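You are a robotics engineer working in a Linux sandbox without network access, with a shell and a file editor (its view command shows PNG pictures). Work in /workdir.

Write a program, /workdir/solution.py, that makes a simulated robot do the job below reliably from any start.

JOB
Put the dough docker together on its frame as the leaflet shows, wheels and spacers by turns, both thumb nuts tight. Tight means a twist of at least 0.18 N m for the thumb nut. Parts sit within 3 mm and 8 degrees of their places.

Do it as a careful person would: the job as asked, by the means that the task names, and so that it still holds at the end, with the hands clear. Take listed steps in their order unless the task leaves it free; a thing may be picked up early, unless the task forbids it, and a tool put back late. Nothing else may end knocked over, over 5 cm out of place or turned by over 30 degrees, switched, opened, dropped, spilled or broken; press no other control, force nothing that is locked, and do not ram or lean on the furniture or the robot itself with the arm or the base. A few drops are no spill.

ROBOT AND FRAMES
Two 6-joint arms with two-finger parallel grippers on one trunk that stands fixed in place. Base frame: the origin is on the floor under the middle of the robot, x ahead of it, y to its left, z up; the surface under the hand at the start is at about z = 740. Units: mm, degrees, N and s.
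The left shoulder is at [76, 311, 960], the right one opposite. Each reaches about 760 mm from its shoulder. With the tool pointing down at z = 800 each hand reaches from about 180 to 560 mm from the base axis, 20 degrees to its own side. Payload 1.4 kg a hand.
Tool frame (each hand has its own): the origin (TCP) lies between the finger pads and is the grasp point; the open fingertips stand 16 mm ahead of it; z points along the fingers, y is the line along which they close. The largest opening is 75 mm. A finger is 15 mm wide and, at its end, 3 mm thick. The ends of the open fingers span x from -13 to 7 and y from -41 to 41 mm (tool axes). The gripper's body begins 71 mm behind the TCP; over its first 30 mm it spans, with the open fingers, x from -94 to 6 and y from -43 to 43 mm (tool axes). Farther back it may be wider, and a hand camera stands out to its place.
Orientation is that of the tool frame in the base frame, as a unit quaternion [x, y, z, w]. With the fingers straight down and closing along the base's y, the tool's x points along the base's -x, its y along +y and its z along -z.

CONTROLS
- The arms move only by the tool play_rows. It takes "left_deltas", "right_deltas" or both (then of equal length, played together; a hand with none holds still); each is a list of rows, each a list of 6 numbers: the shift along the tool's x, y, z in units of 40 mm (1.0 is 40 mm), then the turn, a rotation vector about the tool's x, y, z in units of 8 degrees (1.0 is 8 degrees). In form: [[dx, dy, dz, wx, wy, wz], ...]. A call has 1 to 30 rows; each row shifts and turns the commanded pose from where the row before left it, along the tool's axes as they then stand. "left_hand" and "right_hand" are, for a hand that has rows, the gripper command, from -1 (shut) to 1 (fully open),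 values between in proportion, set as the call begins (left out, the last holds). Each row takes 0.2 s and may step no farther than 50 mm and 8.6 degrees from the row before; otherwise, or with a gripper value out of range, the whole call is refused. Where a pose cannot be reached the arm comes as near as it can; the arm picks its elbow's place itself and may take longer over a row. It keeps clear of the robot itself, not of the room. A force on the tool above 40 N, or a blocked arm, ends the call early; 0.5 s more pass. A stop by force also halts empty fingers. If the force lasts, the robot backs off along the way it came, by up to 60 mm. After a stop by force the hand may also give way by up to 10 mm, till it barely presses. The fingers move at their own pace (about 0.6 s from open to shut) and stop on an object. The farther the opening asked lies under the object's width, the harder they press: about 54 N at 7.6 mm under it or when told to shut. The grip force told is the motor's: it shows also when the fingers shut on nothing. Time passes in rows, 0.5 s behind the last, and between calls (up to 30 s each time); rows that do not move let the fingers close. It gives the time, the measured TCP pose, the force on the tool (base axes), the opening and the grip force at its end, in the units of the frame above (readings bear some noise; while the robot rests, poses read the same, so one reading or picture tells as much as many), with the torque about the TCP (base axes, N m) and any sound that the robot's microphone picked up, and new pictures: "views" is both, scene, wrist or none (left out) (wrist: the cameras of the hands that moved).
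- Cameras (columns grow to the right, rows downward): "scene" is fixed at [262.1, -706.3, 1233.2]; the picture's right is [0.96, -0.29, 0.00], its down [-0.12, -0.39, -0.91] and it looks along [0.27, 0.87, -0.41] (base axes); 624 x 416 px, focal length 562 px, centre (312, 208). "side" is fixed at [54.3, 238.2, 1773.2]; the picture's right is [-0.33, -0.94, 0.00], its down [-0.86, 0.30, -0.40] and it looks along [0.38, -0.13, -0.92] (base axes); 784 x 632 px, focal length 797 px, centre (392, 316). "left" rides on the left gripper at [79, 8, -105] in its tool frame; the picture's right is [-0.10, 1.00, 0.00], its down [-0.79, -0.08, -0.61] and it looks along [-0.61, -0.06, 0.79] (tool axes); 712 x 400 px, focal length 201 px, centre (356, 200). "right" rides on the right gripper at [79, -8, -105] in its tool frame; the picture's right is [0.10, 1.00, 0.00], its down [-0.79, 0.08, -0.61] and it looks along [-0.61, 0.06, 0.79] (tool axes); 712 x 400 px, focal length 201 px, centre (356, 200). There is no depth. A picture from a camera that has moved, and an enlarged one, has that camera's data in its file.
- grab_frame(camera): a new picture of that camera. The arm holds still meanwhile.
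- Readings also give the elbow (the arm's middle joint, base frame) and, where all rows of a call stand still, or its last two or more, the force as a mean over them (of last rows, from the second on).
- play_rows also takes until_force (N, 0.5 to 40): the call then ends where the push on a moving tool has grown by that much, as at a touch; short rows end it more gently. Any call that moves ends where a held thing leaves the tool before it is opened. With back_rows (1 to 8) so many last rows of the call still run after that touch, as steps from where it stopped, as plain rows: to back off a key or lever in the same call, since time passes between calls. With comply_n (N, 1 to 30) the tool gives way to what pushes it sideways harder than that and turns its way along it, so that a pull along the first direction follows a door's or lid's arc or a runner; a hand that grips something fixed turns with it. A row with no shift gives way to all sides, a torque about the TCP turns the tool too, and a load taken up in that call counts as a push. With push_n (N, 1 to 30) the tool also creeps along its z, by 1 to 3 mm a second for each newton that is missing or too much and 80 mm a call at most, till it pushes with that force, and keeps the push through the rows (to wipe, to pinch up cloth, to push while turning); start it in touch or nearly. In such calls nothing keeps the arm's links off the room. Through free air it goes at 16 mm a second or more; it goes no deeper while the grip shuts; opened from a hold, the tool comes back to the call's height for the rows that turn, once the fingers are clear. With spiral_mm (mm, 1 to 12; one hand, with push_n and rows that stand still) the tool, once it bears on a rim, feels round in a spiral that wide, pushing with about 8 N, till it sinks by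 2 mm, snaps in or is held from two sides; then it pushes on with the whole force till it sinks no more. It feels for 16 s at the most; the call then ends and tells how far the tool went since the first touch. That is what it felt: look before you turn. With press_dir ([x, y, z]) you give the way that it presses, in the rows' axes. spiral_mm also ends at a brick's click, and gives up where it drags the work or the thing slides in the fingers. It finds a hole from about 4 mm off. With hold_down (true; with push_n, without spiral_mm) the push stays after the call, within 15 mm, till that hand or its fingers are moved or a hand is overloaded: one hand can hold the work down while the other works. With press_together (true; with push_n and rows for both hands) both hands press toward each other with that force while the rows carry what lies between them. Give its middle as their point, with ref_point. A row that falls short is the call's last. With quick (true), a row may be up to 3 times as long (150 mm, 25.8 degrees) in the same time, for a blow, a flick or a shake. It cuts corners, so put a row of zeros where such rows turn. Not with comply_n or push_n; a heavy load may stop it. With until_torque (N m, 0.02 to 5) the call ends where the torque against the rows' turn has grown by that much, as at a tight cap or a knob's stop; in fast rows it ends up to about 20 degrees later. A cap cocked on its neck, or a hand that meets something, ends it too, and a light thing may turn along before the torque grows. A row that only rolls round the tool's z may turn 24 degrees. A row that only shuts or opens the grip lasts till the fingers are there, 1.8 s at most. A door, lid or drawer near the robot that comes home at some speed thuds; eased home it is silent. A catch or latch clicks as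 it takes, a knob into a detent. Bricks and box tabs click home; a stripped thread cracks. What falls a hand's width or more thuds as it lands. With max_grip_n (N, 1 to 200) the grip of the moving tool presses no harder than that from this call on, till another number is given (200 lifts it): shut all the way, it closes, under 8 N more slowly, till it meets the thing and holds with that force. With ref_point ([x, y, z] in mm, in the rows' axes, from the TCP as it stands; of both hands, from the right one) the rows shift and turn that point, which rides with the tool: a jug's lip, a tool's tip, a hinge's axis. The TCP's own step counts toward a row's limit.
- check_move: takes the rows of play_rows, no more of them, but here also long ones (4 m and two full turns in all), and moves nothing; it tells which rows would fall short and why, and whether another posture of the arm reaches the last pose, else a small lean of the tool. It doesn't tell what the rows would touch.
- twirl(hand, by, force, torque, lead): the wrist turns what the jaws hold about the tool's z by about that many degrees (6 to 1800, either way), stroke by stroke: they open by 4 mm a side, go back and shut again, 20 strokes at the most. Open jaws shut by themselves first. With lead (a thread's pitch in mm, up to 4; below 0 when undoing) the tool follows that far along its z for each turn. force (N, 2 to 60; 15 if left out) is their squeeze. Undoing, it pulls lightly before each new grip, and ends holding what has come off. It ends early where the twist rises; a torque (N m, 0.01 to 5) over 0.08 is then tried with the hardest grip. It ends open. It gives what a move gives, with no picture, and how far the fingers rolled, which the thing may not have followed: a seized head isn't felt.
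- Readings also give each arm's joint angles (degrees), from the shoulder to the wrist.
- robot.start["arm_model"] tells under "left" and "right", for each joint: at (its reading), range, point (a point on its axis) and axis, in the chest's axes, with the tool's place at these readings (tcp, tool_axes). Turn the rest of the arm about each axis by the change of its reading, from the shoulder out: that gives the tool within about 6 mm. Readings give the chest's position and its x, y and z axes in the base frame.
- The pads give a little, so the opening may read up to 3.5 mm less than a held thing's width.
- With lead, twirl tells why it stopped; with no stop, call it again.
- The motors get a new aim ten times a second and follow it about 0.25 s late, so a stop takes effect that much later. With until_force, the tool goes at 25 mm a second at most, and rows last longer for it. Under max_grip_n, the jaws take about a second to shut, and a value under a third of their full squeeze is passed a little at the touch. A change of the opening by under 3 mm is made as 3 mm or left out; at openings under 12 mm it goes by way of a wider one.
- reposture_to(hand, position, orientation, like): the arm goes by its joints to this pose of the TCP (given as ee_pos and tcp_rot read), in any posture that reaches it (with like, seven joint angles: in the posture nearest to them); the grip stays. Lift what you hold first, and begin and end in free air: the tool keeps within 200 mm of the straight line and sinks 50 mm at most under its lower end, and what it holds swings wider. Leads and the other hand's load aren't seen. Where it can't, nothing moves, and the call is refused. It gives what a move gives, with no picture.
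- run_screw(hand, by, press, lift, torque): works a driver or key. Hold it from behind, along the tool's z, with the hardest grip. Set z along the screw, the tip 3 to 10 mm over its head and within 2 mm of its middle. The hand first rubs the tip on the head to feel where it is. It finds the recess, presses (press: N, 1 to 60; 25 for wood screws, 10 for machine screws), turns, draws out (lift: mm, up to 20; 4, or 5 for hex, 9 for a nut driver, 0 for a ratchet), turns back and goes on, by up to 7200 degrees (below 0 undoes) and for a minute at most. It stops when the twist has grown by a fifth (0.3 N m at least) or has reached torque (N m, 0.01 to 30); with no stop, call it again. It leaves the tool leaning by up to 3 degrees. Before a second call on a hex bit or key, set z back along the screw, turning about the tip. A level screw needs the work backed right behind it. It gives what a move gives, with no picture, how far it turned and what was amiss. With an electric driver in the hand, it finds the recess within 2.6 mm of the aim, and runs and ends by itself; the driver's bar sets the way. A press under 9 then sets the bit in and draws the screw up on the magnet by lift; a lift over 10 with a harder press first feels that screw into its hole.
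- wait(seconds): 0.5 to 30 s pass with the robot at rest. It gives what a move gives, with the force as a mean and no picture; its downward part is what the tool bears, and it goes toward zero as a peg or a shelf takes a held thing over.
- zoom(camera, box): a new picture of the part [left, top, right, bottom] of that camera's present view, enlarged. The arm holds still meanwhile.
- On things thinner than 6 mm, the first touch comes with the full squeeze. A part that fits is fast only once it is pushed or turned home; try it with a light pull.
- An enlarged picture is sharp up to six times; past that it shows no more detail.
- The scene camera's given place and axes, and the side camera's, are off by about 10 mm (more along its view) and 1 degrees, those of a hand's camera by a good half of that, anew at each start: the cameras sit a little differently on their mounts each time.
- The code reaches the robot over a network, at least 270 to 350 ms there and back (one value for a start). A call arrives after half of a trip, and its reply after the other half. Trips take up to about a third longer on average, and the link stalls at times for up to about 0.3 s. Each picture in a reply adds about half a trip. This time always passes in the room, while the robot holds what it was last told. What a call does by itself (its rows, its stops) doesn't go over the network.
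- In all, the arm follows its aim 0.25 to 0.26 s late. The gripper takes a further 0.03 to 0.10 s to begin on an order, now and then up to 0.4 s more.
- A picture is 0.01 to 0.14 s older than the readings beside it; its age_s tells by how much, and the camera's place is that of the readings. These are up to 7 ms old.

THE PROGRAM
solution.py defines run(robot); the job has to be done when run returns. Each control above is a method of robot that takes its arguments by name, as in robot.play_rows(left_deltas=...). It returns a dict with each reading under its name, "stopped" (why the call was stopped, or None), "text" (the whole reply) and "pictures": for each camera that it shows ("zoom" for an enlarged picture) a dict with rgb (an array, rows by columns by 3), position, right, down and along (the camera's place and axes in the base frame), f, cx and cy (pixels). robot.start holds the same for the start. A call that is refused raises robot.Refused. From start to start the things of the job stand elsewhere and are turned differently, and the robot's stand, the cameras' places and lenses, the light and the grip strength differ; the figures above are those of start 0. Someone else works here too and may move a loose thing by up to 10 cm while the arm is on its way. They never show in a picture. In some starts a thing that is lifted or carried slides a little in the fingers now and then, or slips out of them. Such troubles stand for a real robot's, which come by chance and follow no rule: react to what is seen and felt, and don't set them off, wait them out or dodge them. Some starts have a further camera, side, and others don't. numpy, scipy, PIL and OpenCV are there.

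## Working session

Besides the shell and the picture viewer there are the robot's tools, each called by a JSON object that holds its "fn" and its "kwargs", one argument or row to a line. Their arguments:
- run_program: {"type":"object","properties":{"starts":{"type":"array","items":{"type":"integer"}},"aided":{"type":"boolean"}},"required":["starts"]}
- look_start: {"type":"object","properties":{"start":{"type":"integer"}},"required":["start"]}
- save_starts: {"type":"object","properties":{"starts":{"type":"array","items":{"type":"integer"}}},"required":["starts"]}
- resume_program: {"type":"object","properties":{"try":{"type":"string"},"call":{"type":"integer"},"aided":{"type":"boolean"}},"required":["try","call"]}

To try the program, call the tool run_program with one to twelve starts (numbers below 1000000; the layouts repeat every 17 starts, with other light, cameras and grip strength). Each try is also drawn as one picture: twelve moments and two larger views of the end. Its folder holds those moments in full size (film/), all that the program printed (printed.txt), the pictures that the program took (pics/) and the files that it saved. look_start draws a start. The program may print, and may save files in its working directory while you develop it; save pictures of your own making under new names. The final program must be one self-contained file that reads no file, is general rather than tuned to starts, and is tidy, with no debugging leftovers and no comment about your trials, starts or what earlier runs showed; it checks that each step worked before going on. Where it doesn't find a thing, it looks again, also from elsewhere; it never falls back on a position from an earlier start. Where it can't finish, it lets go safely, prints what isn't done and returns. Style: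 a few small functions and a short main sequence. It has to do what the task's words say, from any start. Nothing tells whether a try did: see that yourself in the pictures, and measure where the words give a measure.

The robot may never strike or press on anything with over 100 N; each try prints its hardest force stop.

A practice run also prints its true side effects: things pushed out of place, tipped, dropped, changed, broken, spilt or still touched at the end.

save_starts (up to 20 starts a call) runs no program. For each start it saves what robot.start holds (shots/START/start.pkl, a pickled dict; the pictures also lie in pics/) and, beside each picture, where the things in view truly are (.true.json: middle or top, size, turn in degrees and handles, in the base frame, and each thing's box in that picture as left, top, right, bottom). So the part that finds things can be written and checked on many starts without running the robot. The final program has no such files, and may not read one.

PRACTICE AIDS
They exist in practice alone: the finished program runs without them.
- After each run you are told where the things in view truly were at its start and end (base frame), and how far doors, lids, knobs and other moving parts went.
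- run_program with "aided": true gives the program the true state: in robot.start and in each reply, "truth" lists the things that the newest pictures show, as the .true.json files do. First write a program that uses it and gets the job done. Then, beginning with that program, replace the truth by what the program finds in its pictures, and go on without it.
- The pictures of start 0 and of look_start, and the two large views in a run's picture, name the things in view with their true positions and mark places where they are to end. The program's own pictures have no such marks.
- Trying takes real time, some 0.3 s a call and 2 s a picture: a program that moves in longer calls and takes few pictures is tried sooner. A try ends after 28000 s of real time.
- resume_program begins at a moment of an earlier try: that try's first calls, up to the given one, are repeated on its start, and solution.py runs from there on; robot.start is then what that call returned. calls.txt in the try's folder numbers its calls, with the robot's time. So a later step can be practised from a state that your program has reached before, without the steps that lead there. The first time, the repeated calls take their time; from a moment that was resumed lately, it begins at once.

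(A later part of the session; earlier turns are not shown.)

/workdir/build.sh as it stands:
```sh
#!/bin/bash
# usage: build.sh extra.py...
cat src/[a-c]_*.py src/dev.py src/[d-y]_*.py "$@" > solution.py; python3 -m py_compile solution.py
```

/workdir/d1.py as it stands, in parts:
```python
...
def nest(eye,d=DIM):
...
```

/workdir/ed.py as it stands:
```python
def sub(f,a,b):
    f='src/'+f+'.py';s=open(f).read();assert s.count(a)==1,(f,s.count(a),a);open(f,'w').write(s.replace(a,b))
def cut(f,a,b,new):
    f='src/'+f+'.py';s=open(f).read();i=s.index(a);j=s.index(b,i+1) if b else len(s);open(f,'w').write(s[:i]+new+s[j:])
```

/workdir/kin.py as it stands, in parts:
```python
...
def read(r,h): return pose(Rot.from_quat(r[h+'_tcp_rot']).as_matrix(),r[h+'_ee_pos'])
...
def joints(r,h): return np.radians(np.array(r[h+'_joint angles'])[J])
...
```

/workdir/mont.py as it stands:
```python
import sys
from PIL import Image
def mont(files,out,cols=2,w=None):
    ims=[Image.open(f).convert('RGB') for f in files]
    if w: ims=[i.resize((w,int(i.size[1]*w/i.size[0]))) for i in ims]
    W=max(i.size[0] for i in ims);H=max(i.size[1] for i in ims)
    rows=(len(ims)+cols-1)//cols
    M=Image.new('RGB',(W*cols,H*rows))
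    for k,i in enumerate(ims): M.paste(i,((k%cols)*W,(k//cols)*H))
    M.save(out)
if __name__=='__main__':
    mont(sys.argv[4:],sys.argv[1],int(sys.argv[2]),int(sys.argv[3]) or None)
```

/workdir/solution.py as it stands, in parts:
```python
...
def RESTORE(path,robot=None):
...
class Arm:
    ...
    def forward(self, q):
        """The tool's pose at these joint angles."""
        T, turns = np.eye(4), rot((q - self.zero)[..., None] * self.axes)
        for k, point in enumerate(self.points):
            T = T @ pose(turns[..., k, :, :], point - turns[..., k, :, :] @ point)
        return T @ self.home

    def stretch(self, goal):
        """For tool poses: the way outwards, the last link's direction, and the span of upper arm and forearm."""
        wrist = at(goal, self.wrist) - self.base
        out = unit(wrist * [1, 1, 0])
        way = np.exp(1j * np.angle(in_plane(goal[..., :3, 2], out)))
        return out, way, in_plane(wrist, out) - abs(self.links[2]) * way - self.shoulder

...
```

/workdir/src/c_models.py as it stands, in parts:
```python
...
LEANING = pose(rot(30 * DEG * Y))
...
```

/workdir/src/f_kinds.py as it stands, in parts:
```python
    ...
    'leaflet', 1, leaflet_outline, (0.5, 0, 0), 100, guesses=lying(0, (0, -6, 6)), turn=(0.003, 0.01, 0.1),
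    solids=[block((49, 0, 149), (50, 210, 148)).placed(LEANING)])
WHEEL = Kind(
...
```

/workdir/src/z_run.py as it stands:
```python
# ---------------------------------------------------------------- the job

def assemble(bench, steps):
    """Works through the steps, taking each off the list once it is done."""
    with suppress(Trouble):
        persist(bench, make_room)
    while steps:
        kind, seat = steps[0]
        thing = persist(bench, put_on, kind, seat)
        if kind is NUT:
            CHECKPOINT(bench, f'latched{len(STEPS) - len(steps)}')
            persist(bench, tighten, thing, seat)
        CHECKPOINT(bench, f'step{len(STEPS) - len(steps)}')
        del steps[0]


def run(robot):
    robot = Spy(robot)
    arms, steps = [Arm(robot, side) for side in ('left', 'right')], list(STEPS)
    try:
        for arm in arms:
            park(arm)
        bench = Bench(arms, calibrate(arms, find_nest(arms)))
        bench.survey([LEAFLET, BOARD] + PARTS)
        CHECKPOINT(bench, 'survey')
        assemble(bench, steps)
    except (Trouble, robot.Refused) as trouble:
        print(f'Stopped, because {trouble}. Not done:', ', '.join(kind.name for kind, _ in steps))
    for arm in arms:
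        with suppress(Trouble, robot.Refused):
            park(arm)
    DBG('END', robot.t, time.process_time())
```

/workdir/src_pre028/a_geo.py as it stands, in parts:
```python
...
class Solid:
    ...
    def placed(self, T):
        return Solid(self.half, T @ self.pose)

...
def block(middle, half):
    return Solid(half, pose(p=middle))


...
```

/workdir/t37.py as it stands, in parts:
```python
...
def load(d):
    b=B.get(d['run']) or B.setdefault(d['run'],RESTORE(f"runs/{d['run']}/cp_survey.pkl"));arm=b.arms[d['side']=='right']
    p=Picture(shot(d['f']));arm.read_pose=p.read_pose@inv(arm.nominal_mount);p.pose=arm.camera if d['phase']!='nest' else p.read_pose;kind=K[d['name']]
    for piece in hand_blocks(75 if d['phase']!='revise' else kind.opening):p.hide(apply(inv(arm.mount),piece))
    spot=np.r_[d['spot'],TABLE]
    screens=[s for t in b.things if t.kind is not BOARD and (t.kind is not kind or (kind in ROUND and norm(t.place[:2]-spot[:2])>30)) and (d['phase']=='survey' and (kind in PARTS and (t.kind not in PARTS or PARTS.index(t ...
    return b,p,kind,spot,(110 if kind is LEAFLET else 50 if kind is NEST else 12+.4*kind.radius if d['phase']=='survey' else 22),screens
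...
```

```bash
cd /workdir && for d in runs/029_* runs/028_*; do echo -n "$(basename $d) "; grep "identify leaflet" $d/log.txt | tr '\n' ' '; python3 - <<E
import pickle,numpy as np
d=pickle.load(open('$d/cp_survey.pkl','rb'));print([ (T[:3,3]-d['nest'][:3,3]*[1,1,0]).round() for n,T,l in d['things'] if n=='leaflet'])
E
done; python3 mont.py b.png 2 700 runs/029_start49/v*leafl* runs/029_start47/v*leafl* runs/029_start45/v*leafl* runs/029_start46/v*leafl*
```

```text
029_start35   identify leaflet [699.27 -62.37] 0.99 [ 717.62 -115.59  743.11] [array([160., -13., 783.])]
029_start37   identify leaflet [710.61 -52.43] 0.91 [740.06  -8.47 721.59]   identify leaflet [710.61 -52.43] 0.88 [735.95  13.96 721.73]   identify leaflet [710.61 -52.43] 0.63 [730.8   11.85 721.26]   identify leaflet [710.61 -52.43] 0.89 [709.29   6.27 743.39] [array([141.,  34., 783.])]
029_start38   identify leaflet [756.8  -35.95] 1.00 [756.58 -24.24 742.04] [array([139.,  49., 782.])]
029_start40   identify leaflet [706.45 -49.87] 0.87 [750.09  46.5  719.92]   identify leaflet [706.45 -49.87] 0.92 [748.18  43.29 718.67]   identify leaflet [706.45 -49.87] 0.80 [743.24  57.18 718.99]   identify leaflet [706.45 -49.87] 0.73 [733.47 -42.89 731.1 ]   identify leaflet [706.45 -49.87] 0.94 [718.23  65.05 743.14] [array([168.,  82., 783.])]
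029_start41   identify leaflet [720.72 -54.51] 0.97 [730.79  22.65 742.04] [array([151., 103., 782.])]
029_start42   identify leaflet [702.05 -69.41] 1.00 [ 690.05 -136.66  742.99] [array([133., -28., 783.])]
029_start44   identify leaflet [713.17 -45.11] 0.98 [715.02 -40.51 746.15] [array([144.,  42., 786.])]
029_start45   identify leaflet [745.27  -6.42] 1.00 [740.47 -33.37 745.48] [array([134.,   5., 785.])]
029_start46   identify leaflet [700.23  30.2 ] 0.94 [720.63 103.01 731.61]   identify leaflet [700.23  30.2 ] 0.92 [737.73 122.31 713.46]   identify leaflet [700.23  30.2 ] 0.80 [711.85  67.56 736.22]   identify leaflet [700.23  30.2 ] 0.76 [707.98 -17.61 747.14]   identify leaflet [700.23  30.2 ] 0.99 [707.56 108.78 743.  ] [array([166.,  32., 783.])]
029_start47   identify leaflet [711.01 -51.31] 0.91 [708.46 -41.74 736.88] [array([141.,  45., 777.])]
029_start49   identify leaflet [705.49 -69.89] 0.97 [697.57 -40.56 745.4 ] [array([136.,  59., 785.])]
029_start50   identify leaflet [705.84 -51.57] 0.96 [695.65 -82.52 737.28] [array([136.,   8., 777.])]
028_start17   identify leaflet [703.47  48.08] 1.00 [683.83  15.82 744.63] [array([185., -32., 741.])]
028_start18   identify leaflet [699.71 -63.42] 0.97 [ 713.68 -115.63  745.55] [array([221., -58., 741.])]
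028_start19   identify leaflet [707.3  -60.84] 1.00 [709.63 -86.8  742.83] [array([205., -28., 741.])]
028_start21   identify leaflet [757.23 -33.41] 0.96 [750.63 -19.04 746.18] [array([201.,  19., 741.])]
028_start22   identify leaflet [700.81 -62.47] 0.98 [689.99 -18.7  744.85] [array([195.,  41., 741.])]
028_start24   identify leaflet [721.05 -54.73] 1.00 [729.97  22.61 743.1 ] [array([212.,  77., 741.])]
028_start27   identify leaflet [713.68 -40.48] 1.00 [716.93 -36.01 744.98] [array([209.,   8., 741.])]
028_start28   identify leaflet [745.45  -5.27] 0.97 [744.34 -35.26 742.76] [array([202., -29., 741.])]
028_start30   identify leaflet [709.52 -45.17] 1.00 [695.11 -25.03 746.03] [array([192.,  23., 741.])]
028_start31   identify leaflet [703.25 -41.47] 0.98 [707.71  14.31 743.14] [array([208.,  59., 741.])]
028_start32   identify leaflet [705.85 -66.21] 0.88 [724.8  -66.09 725.11] [array([197.,  11., 741.])]
028_start33   identify leaflet [706.88 -51.1 ] 0.76 [757.72   2.42 693.47]   identify leaflet [706.88 -51.1 ] 0.99 [695.35 -79.69 737.57] [array([185., -22., 741.])]
```

View /workdir/a.png

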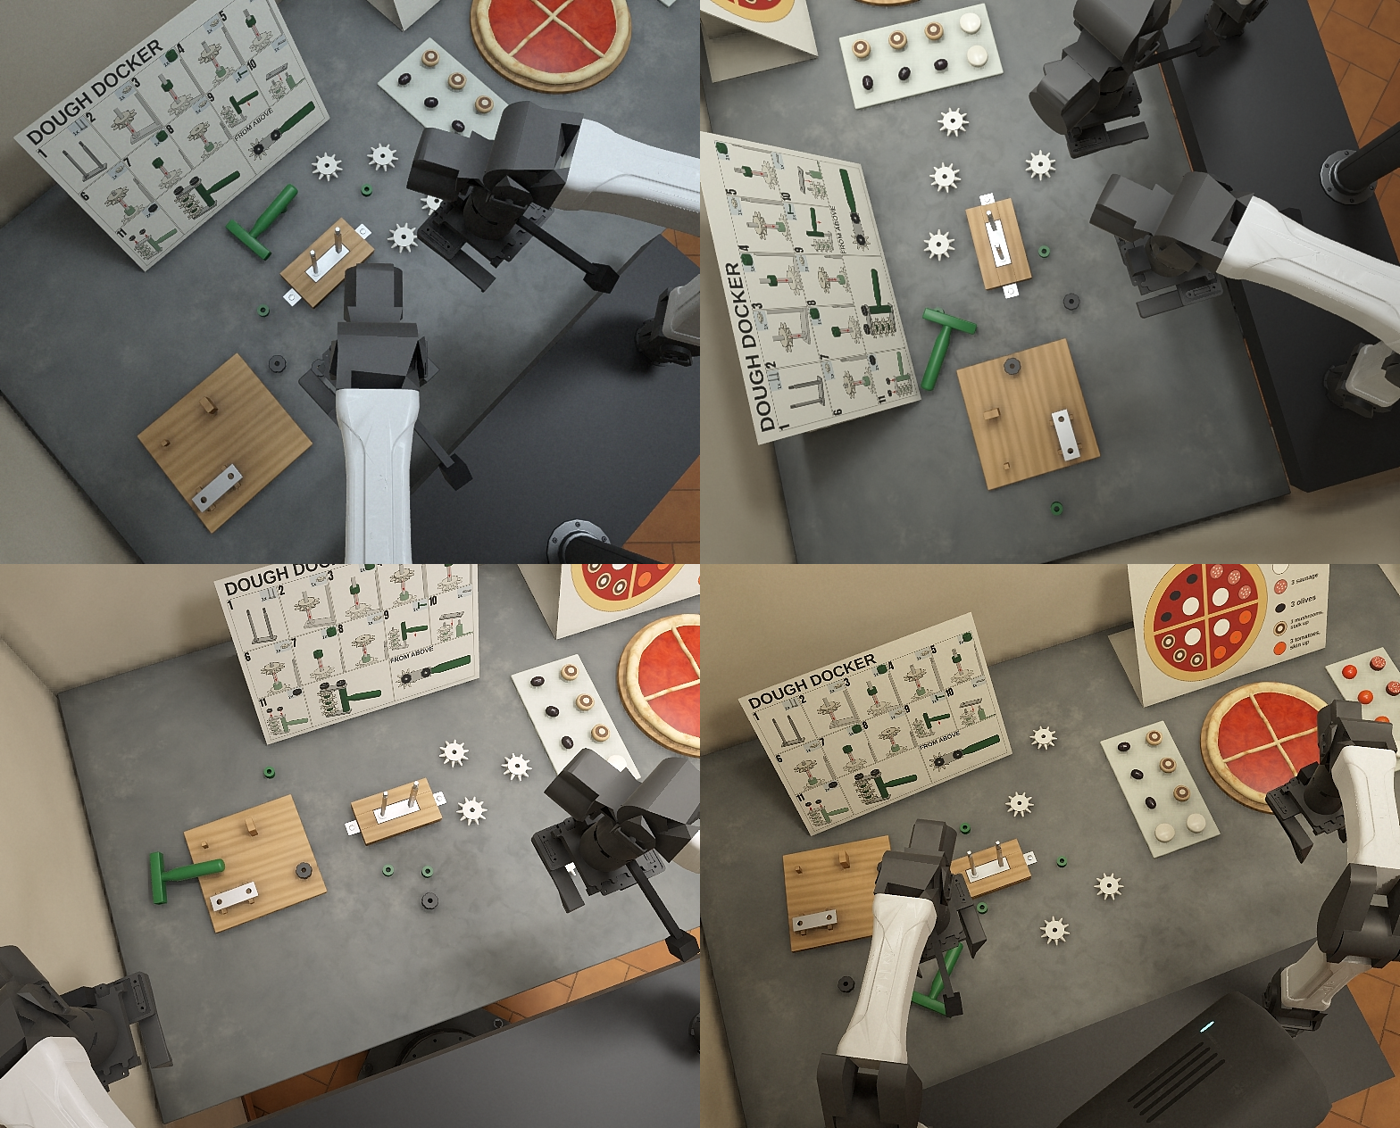

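```bash
cd /workdir && cat > e1.py <<'E'
from ed import *
sub('f_kinds',"solids=[block((49, 0, 149), (50, 210, 148)).placed(LEANING)])","solids=[block(149 * Z, (1, 210, 148)).placed(LEANING), block((90, 0, 15), (72, 210, 15))])")
E
python3 e1.py; L=runs/029_start38/log.txt; n=$(grep -n "plan ha" $L | head -1 | cut -d: -f1); m=$(grep -n "TROUBLE the frame" $L | head -1 | cut -d: -f1); sed -n "${n},${m}p" $L | cut -c1-190; ls runs/029_start38/*.jpg | sed -n '1,400p' | grep -n "handl" | tail -30
```

```text
plan ha@337,-9 l c2.4 t15 h-43 t 643.60
  identify handle [337.18  -9.55] 0.98 [330.26 -16.73 752.61]
  approach [-6.92 -7.18  1.13] 0.84 cost 0.94
  measure handle 0.95 [-1.84 -0.68  0.87] [ 0.06 -0.13 -0.18]
  at hold [ 0.24 -0.43  0.45]
  width 21.70
  measure handle 0.94 [-0.07 -0.41  0.8 ] [-3.72 -0.25  0.26]
  descent cost 1.19 gap 1.00 heading -103.25
  measure handle 0.97 [-0.16  0.05  0.95] [-0.73  0.24 -0.34]
  sight 0.82 [-9.41  0.69 -3.21] [-1.41  0.78  1.04] error [ 8.17 -2.46 15.31] miss [ 0.5  -1.37 -4.48] 
  sight 0.82 [-10.01   1.07  -2.76] [-1.61  0.67  1.02] error [ 8.81 -2.88 14.83] miss [ 0.51 -1.36 -4.48] 
  measure handle 0.95 [-0.21 -0.09  0.12] [-0.27 -0.22  0.05]
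  sight 0.80 [-12.2   -0.9   -2.82] [-1.7   0.69  0.93] error [0.89 0.58 4.96] miss [-0.93 -1.43  0.71] 
  peck [ 0.65  1.15 -4.55]
  before [ -0.14   0.69 -10.15]
  lower 13 0 [ -0.07   0.02 -18.41] [-0.5, 1.5, 0.1]
  before [ -0.07   0.02 -18.41]
  lower 19 0 [  0.13  -0.02 -22.59] [-0.2, 1.5, 0.3]
  down 36.57 [ -0.28   0.07 -35.92] [-1.4, 1.2, 1.1]
  down 50.56 [ -0.5   -0.1  -49.53] [-1.0, 1.2, -0.3]
  down 64.54 [ -0.4    0.19 -63.93] [-1.0, 1.9, 1.1]
  down 78.53 [ -0.72   0.77 -78.67] [-1.4, 3.7, 1.7]
  down 92.51 [ -0.64   0.41 -92.51] [-2.8, 5.5, 2.2]
  down 106.50 [  -0.05    0.38 -100.94] [-2.5, 5.0, 2.0]
  sight 0.78 [-11.6   -0.9   -2.41] [-1.7   0.7   0.93] miss [ 0.35 -0.04  6.2 ] 
  measure handle 0.91 [-0.75  0.58  1.63] [-0.43  0.67 -0.58]
  found [-0.73  0.57  0.  ] 105.86 for 107.50 0.80
SEATED handle t 697.80
CHECKPOINT step7 call 455 time 697.80
plan si@499,321 l c7.7 t50 h84 t 697.80
  identify side plate [499.11 321.49] 1.00 [495.34 318.54 759.05]
  neighbour board 0.71 [-3.46 -0.97 -3.32]
  approach [-3.76 -2.94 -3.09] 1.92 cost inf
plan si@495,318 l c10.5 t51 h83 t 707.10
  identify side plate [495.34 318.54] 0.99 [494.74 319.4  758.99]
  neighbour board 0.86 [-0.85  0.71 -3.82]
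  approach [-0.61  0.86 -3.44] 0.14 cost 2.25
  measure side plate 0.91 [-0.28 -1.43 -0.2 ] [-0.18 -0.04 -0.02]
  at hold [-1.61 -0.03 -1.74]
  width 25.10
  measure side plate 0.78 [-1.92 -1.97 -0.19] [-0.21  0.01  0.05]
  descent cost 1.51 gap 1 heading -87.86
  measure side plate 0.94 [-1.18 -0.48 -2.78] [ 0.2   0.18 -0.08]
  sight 0.51 [ 3.84 -3.32  1.47] [0.87 0.21 0.35] error [-1.76  4.21  7.36] miss [-1.85  4.37 -6.54] 
TROUBLE the frame is not to be seen in its nest
5:runs/029_start38/v005_id_handl.jpg
18:runs/029_start38/v018_id_handl.jpg
19:runs/029_start38/v019_m_handl.jpg
20:runs/029_start38/v020_m_handl.jpg
150:runs/029_start38/v150_id_handl.jpg
151:runs/029_start38/v151_id_handl.jpg
152:runs/029_start38/v152_m_handl.jpg
153:runs/029_start38/v153_m_handl.jpg
154:runs/029_start38/v154_m_handl.jpg
157:runs/029_start38/v157_m_handl.jpg
160:runs/029_start38/v160_m_handl.jpg
```

View /workdir/runs/029_start38/film.png

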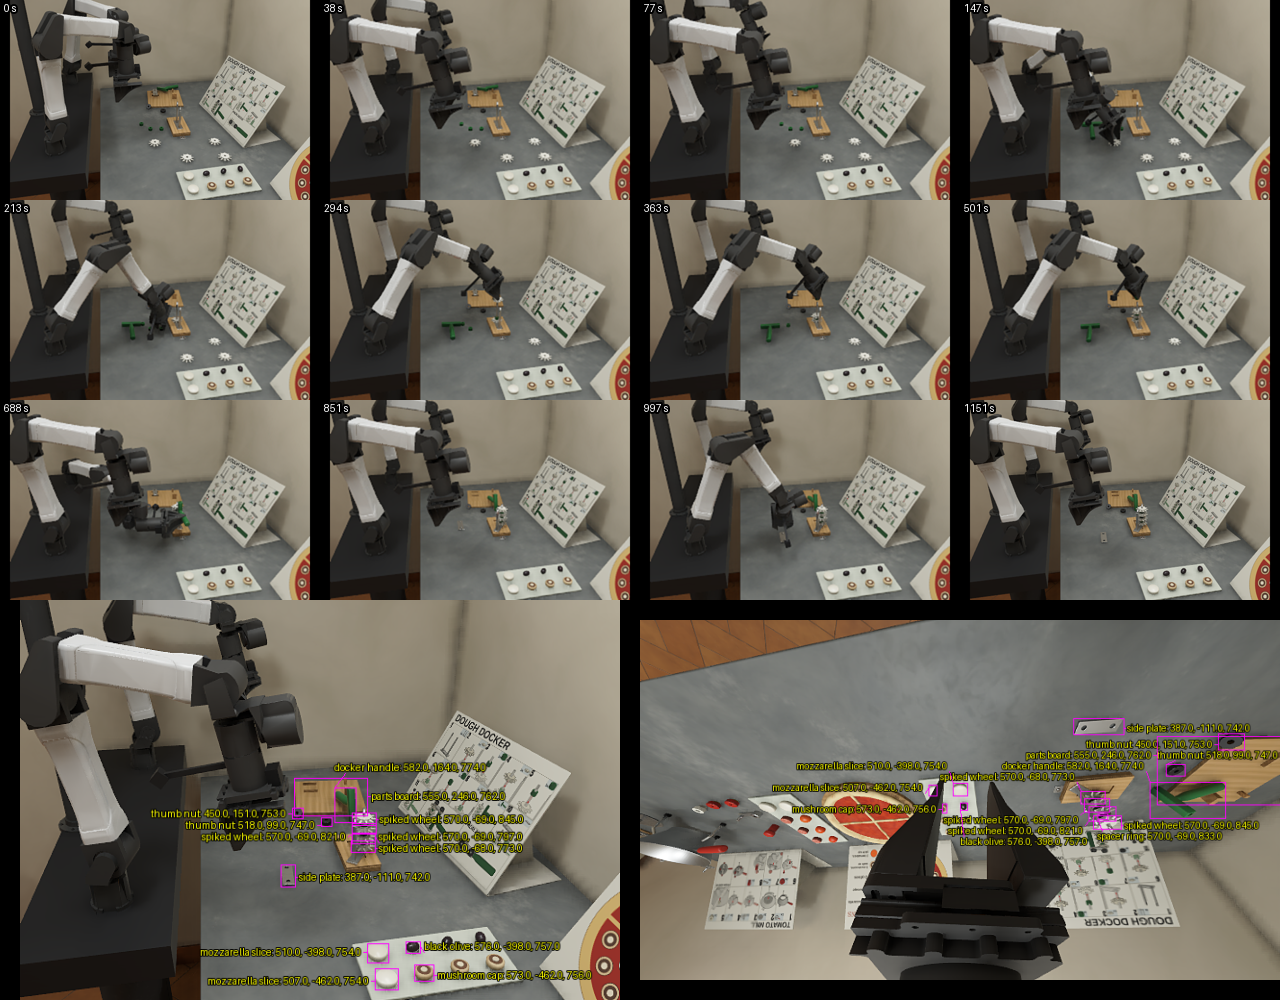

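```bash
cd /workdir && ./build.sh src/z_run.py; cat > t45.py <<'E'
exec(open('/workdir/solution.py').read())
import sys
d=sys.argv[1];lo,hi=int(sys.argv[2]),int(sys.argv[3])
b=RESTORE(d+'/cp_survey.pkl');A={a.side:a for a in b.arms};print(b.nest[:3,3])
f=open(d+'/joints.pkl','rb')
while True:
    try:r=pickle.load(f)
    except EOFError:break
    if lo<=r['n']<=hi:
        a=A[r['side']];P=a.forward(r['read']+a.offsets)
        print(r['n'],r['side'][0],r['who'][1:4],'pos',P[:3,3].round(),'z',P[:3,2].round(2),'y',P[:3,1].round(2),'q',np.degrees(r['read']).round(),'miss',r['miss'].round(),r['ft'])
        if len(r['aims'])>4 and len(sys.argv)>4:
            for q in r['aims']:
                P=a.forward(q+a.offsets);print('      ',P[:3,3].round(),P[:3,2].round(2),np.degrees(q).round())
E
python3 t45.py runs/029_start38 449 457 1; sed -n '448,462p' runs/029_start38/calls.txt | cut -c1-200; ls runs/029_start38/film
```

```text
[556.97 -44.27 759.  ]
449 l ['go', 'lower', 'let_go'] pos [ 544. -131.  831.] z [ 0.97 -0.21  0.08] y [-0.08  0.03  1.  ] q [ 56.  84.  63. -67. 131. -93.] miss [-0.  1. -0.] [-1.4, 3.7, 1.7]
       [ 544. -132.  850.] [ 0.97 -0.22  0.1 ] [ 56.  81.  65. -68. 131. -93.]
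       [ 544. -132.  846.] [ 0.97 -0.22  0.1 ] [ 56.  81.  65. -68. 131. -94.]
       [ 544. -132.  843.] [ 0.97 -0.22  0.1 ] [ 56.  82.  64. -68. 131. -94.]
       [ 544. -132.  839.] [ 0.97 -0.22  0.1 ] [ 56.  83.  63. -68. 131. -93.]
       [ 544. -132.  836.] [ 0.97 -0.22  0.1 ] [ 56.  83.  63. -68. 131. -93.]
450 l ['go', 'lower', 'let_go'] pos [ 543. -132.  817.] z [ 0.97 -0.21  0.08] y [-0.08  0.03  1.  ] q [ 56.  87.  60. -68. 131. -93.] miss [-0.  0. -0.] [-2.8, 5.5, 2.2]
       [ 544. -132.  836.] [ 0.97 -0.22  0.1 ] [ 56.  83.  63. -68. 131. -93.]
       [ 544. -132.  832.] [ 0.97 -0.22  0.1 ] [ 56.  84.  62. -68. 131. -94.]
       [ 544. -132.  829.] [ 0.97 -0.22  0.1 ] [ 56.  85.  61. -68. 131. -94.]
       [ 544. -132.  825.] [ 0.97 -0.22  0.1 ] [ 56.  86.  61. -68. 131. -94.]
       [ 544. -132.  822.] [ 0.97 -0.22  0.1 ] [ 56.  86.  60. -68. 131. -93.]
451 l ['go', 'lower', 'let_go'] pos [ 544. -131.  809.] z [ 0.98 -0.2   0.09] y [-0.08  0.04  1.  ] q [ 56.  89.  57. -67. 132. -93.] miss [1. 1. 6.] [-2.5, 5.0, 2.0]
       [ 544. -132.  822.] [ 0.97 -0.22  0.1 ] [ 56.  86.  60. -68. 131. -93.]
       [ 544. -132.  819.] [ 0.97 -0.22  0.1 ] [ 56.  87.  59. -69. 131. -94.]
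       [ 544. -132.  815.] [ 0.97 -0.22  0.1 ] [ 56.  88.  59. -69. 131. -94.]
       [ 544. -133.  811.] [ 0.97 -0.22  0.1 ] [ 56.  89.  58. -68. 131. -94.]
       [ 544. -133.  807.] [ 0.97 -0.22  0.1 ] [ 56.  89.  57. -68. 131. -94.]
455 l ['leave', 'put_on', 'persist'] pos [ 511. -127.  810.] z [ 0.97 -0.22  0.09] y [-0.08  0.03  1.  ] q [ 59.  84.  70. -75. 134. -94.] miss [ 6. -3. 10.] [1.5, -3.5, -0.5]
       [ 544. -133.  807.] [ 0.97 -0.22  0.1 ] [ 56.  89.  57. -68. 131. -94.]
       [ 536. -132.  813.] [ 0.97 -0.22  0.1 ] [ 57.  87.  60. -70. 132. -94.]
       [ 529. -130.  812.] [ 0.97 -0.22  0.1 ] [ 58.  86.  63. -72. 132. -94.]
       [ 521. -128.  812.] [ 0.97 -0.22  0.1 ] [ 58.  86.  66. -74. 133. -94.]
       [ 513. -127.  811.] [ 0.97 -0.22  0.1 ] [ 59.  85.  68. -76. 133. -94.]
       [ 505. -125.  810.] [ 0.97 -0.22  0.1 ] [ 59.  84.  71. -77. 134. -94.]
457 l ['travel', 'approach', 'fetch'] pos [496. 304. 815.] z [ 0.09  0.77 -0.64] y [-1.    0.09 -0.03] q [ 15.  47.  82.  55. 139. 103.] miss [-2. -0.  2.] [-3.0, 1.3, 1.8]
       [ 505. -125.  810.] [ 0.97 -0.22  0.1 ] [ 59.  84.  71. -77. 134. -94.]
       [ 500. -123.  825.] [ 0.97 -0.21  0.1 ] [ 60.  80.  75. -78. 134. -94.]
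       [ 500. -123.  845.] [ 0.97 -0.21  0.1 ] [ 60.  76.  78. -77. 134. -94.]
       [ 500. -122.  876.] [ 0.97 -0.21  0.1 ] [ 60.  70.  82. -75. 134. -94.]
       [ 500. -122.  908.] [ 0.97 -0.21  0.1 ] [ 60.  65.  85. -72. 134. -94.]
       [ 500. -122.  939.] [ 0.97 -0.21  0.1 ] [ 60.  60.  87. -69. 134. -94.]
       [ 500. -122.  970.] [ 0.97 -0.21  0.1 ] [ 60.  55.  87. -65. 134. -94.]
       [ 515. -109.  969.] [ 0.98 -0.18  0.06] [ 58.  53.  87. -59. 135. -87.]
       [528. -98. 966.] [ 0.99 -0.15  0.01] [ 56.  52.  86. -53. 135. -80.]
       [538. -85. 962.] [ 0.99 -0.12 -0.04] [ 55.  51.  86. -48. 135. -73.]
       [548. -72. 958.] [ 0.99 -0.09 -0.08] [ 53.  49.  85. -42. 135. -66.]
       [556. -58. 953.] [ 0.99 -0.05 -0.13] [ 51.  48.  84. -36. 136. -59.]
       [564. -44. 948.] [ 0.98 -0.01 -0.17] [ 50.  47.  83. -31. 135. -52.]
       [569. -28. 945.] [ 0.98  0.03 -0.21] [ 48.  46.  82. -25. 136. -44.]
       [574. -13. 941.] [ 0.96  0.07 -0.26] [ 47.  46.  81. -19. 136. -37.]
       [577.   3. 940.] [ 0.95  0.11 -0.3 ] [ 45.  45.  80. -14. 136. -30.]
       [580.  19. 939.] [ 0.93  0.15 -0.34] [ 43.  44.  79.  -7. 136. -23.]
       [580.  35. 938.] [ 0.91  0.2  -0.37] [ 42.  43.  78.  -2. 137. -16.]
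       [581.  51. 936.] [ 0.88  0.24 -0.41] [ 40.  42.  76.   4. 136.  -9.]
       [580.  68. 934.] [ 0.85  0.29 -0.44] [ 39.  42.  75.   9. 137.  -2.]
       [578.  84. 932.] [ 0.82  0.33 -0.47] [ 37.  42.  74.  14. 137.   5.]
       [576. 101. 929.] [ 0.78  0.38 -0.5 ] [ 35.  41.  73.  19. 137.  12.]
       [573. 117. 926.] [ 0.74  0.42 -0.53] [ 34.  41.  72.  24. 137.  19.]
       [569. 133. 924.] [ 0.7   0.46 -0.55] [ 32.  41.  72.  29. 138.  26.]
       [565. 149. 921.] [ 0.65  0.5  -0.57] [ 30.  41.  71.  33. 137.  33.]
       [560. 165. 919.] [ 0.6   0.54 -0.59] [ 29.  41.  71.  37. 138.  40.]
       [554. 181. 918.] [ 0.55  0.57 -0.61] [ 27.  40.  70.  42. 138.  47.]
       [548. 197. 916.] [ 0.5   0.6  -0.62] [ 26.  40.  70.  46. 138.  54.]
       [542. 213. 915.] [ 0.44  0.63 -0.63] [ 24.  40.  70.  50. 138.  61.]
       [534. 230. 912.] [ 0.38  0.67 -0.64] [ 22.  40.  71.  54. 139.  68.]
       [527. 246. 911.] [ 0.33  0.69 -0.65] [ 21.  40.  71.  58. 139.  75.]
       [519. 261. 910.] [ 0.27  0.72 -0.65] [ 19.  39.  71.  61. 139.  82.]
       [511. 277. 909.] [ 0.21  0.73 -0.65] [ 17.  39.  71.  64. 139.  88.]
       [502. 293. 909.] [ 0.15  0.75 -0.64] [ 16.  39.  72.  68. 139.  95.]
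       [493. 308. 910.] [ 0.08  0.77 -0.64] [ 14.  39.  72.  71. 139. 102.]
       [493. 308. 874.] [ 0.08  0.77 -0.64] [ 14.  41.  77.  65. 139. 102.]
       [493. 308. 844.] [ 0.08  0.77 -0.64] [ 14.  43.  80.  59. 139. 102.]
       [493. 308. 813.] [ 0.08  0.77 -0.64] [ 14.  46.  83.  54. 139. 102.]
448 687.9 s play_rows
449 689.6 s play_rows
450 691.3 s play_rows
451 693.0 s play_rows
452 694.5 s play_rows
453 694.8 s zoom
454 695.4 s zoom
455 697.8 s play_rows
456 704.8 s play_rows
457 707.1 s play_rows
458 707.4 s zoom
459 708.0 s zoom
460 709.3 s zoom
461 716.9 s play_rows
462 717.3 s zoom
00_0s.png
01_38s.png
02_77s.png
03_147s.png
04_213s.png
05_294s.png
06_363s.png
07_501s.png
08_688s.png
09_851s.png
10_997s.png
11_1151s.png
```

```bash
cd /workdir && cat > t46.py <<'E'
exec(open('/workdir/solution.py').read())
import sys,glob
for d in sorted(glob.glob('runs/02[89]_*')):
    b=RESTORE(d+'/cp_survey.pkl');A={a.side:a for a in b.arms}
    f=open(d+'/joints.pkl','rb');rows=[]
    while True:
        try:r=pickle.load(f)
        except EOFError:break
        a=A[r['side']];P=a.forward(r['read']+a.offsets)
        j4=a.stretch(P)[2]+a.shoulder
        if abs(P[2,1])>.8 and P[2,3]<825 and ('lower' in r['who'] or 'leave' in r['who']):rows.append('%s %s z%.0f s%.2f j4 %.0f miss %s'%(r['side'][0],r['who'][1],P[2,3],P[2,2],j4.real,r['miss'].round()))
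    print(d[5:],' | '.join(rows[-2:]))
print(a.wrist,abs(a.links))
E
python3 t46.py
```

```text
028_start17 l go z803 s0.01 j4 798 miss [-1. -0.  1.] | l leave z803 s0.02 j4 795 miss [ 1. -1.  2.]
028_start18 l go z803 s0.00 j4 803 miss [-1. -0. -0.] | l leave z807 s0.02 j4 804 miss [1. 1. 4.]
028_start19 l go z804 s-0.02 j4 809 miss [ 0.  1. -1.] | l leave z809 s-0.00 j4 811 miss [-1.  1.  4.]
028_start21 l go z804 s0.01 j4 802 miss [-1. -0. -0.] | l leave z807 s0.03 j4 801 miss [-0. -1.  3.]
028_start22 l go z803 s-0.01 j4 805 miss [-1.  1. -1.] | l leave z806 s0.01 j4 805 miss [1. 1. 2.]
028_start24 l go z804 s-0.01 j4 807 miss [-1.  1.  1.] | l leave z809 s0.00 j4 810 miss [-1.  1.  6.]
028_start27 
028_start28 l go z806 s0.01 j4 804 miss [-2.  1.  1.] | l leave z809 s0.02 j4 804 miss [-0. -1.  4.]
028_start30 l go z803 s0.01 j4 802 miss [-1. -0.  1.] | l leave z803 s0.01 j4 802 miss [-1. -1.  1.]
028_start31 l go z805 s0.01 j4 803 miss [-1.  0.  0.] | l leave z809 s0.02 j4 805 miss [ 0. -2.  4.]
028_start32 
028_start33 l go z806 s0.00 j4 806 miss [-2.  1.  2.] | l leave z809 s0.01 j4 806 miss [-1.  1.  4.]
029_start35 l go z805 s-0.01 j4 808 miss [-1. -0.  0.] | l leave z810 s0.01 j4 808 miss [-0. -1.  5.]
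029_start37 l go z806 s-0.01 j4 809 miss [-1.  1.  0.] | l leave z808 s0.00 j4 809 miss [-1. -0.  2.]
029_start38 l go z809 s0.09 j4 786 miss [1. 1. 6.] | l leave z810 s0.09 j4 787 miss [ 6. -3. 10.]
029_start40 
029_start41 l go z805 s-0.01 j4 808 miss [-0.  0.  2.] | l leave z808 s0.00 j4 809 miss [-1. -3.  5.]
029_start42 l go z805 s0.02 j4 800 miss [-1.  0.  1.] | l leave z807 s0.03 j4 800 miss [1. 1. 4.]
029_start44 l go z805 s0.01 j4 804 miss [-1. -0.  1.] | l leave z807 s0.02 j4 804 miss [ 0. -2.  3.]
029_start45 
029_start46 
029_start47 
029_start49 
029_start50 l go z805 s-0.00 j4 807 miss [-1.  1.  2.] | l leave z808 s0.00 j4 808 miss [-0. -1.  4.]
[ -43.99    0.05 -166.32] [264.   252.31  74.02]
```

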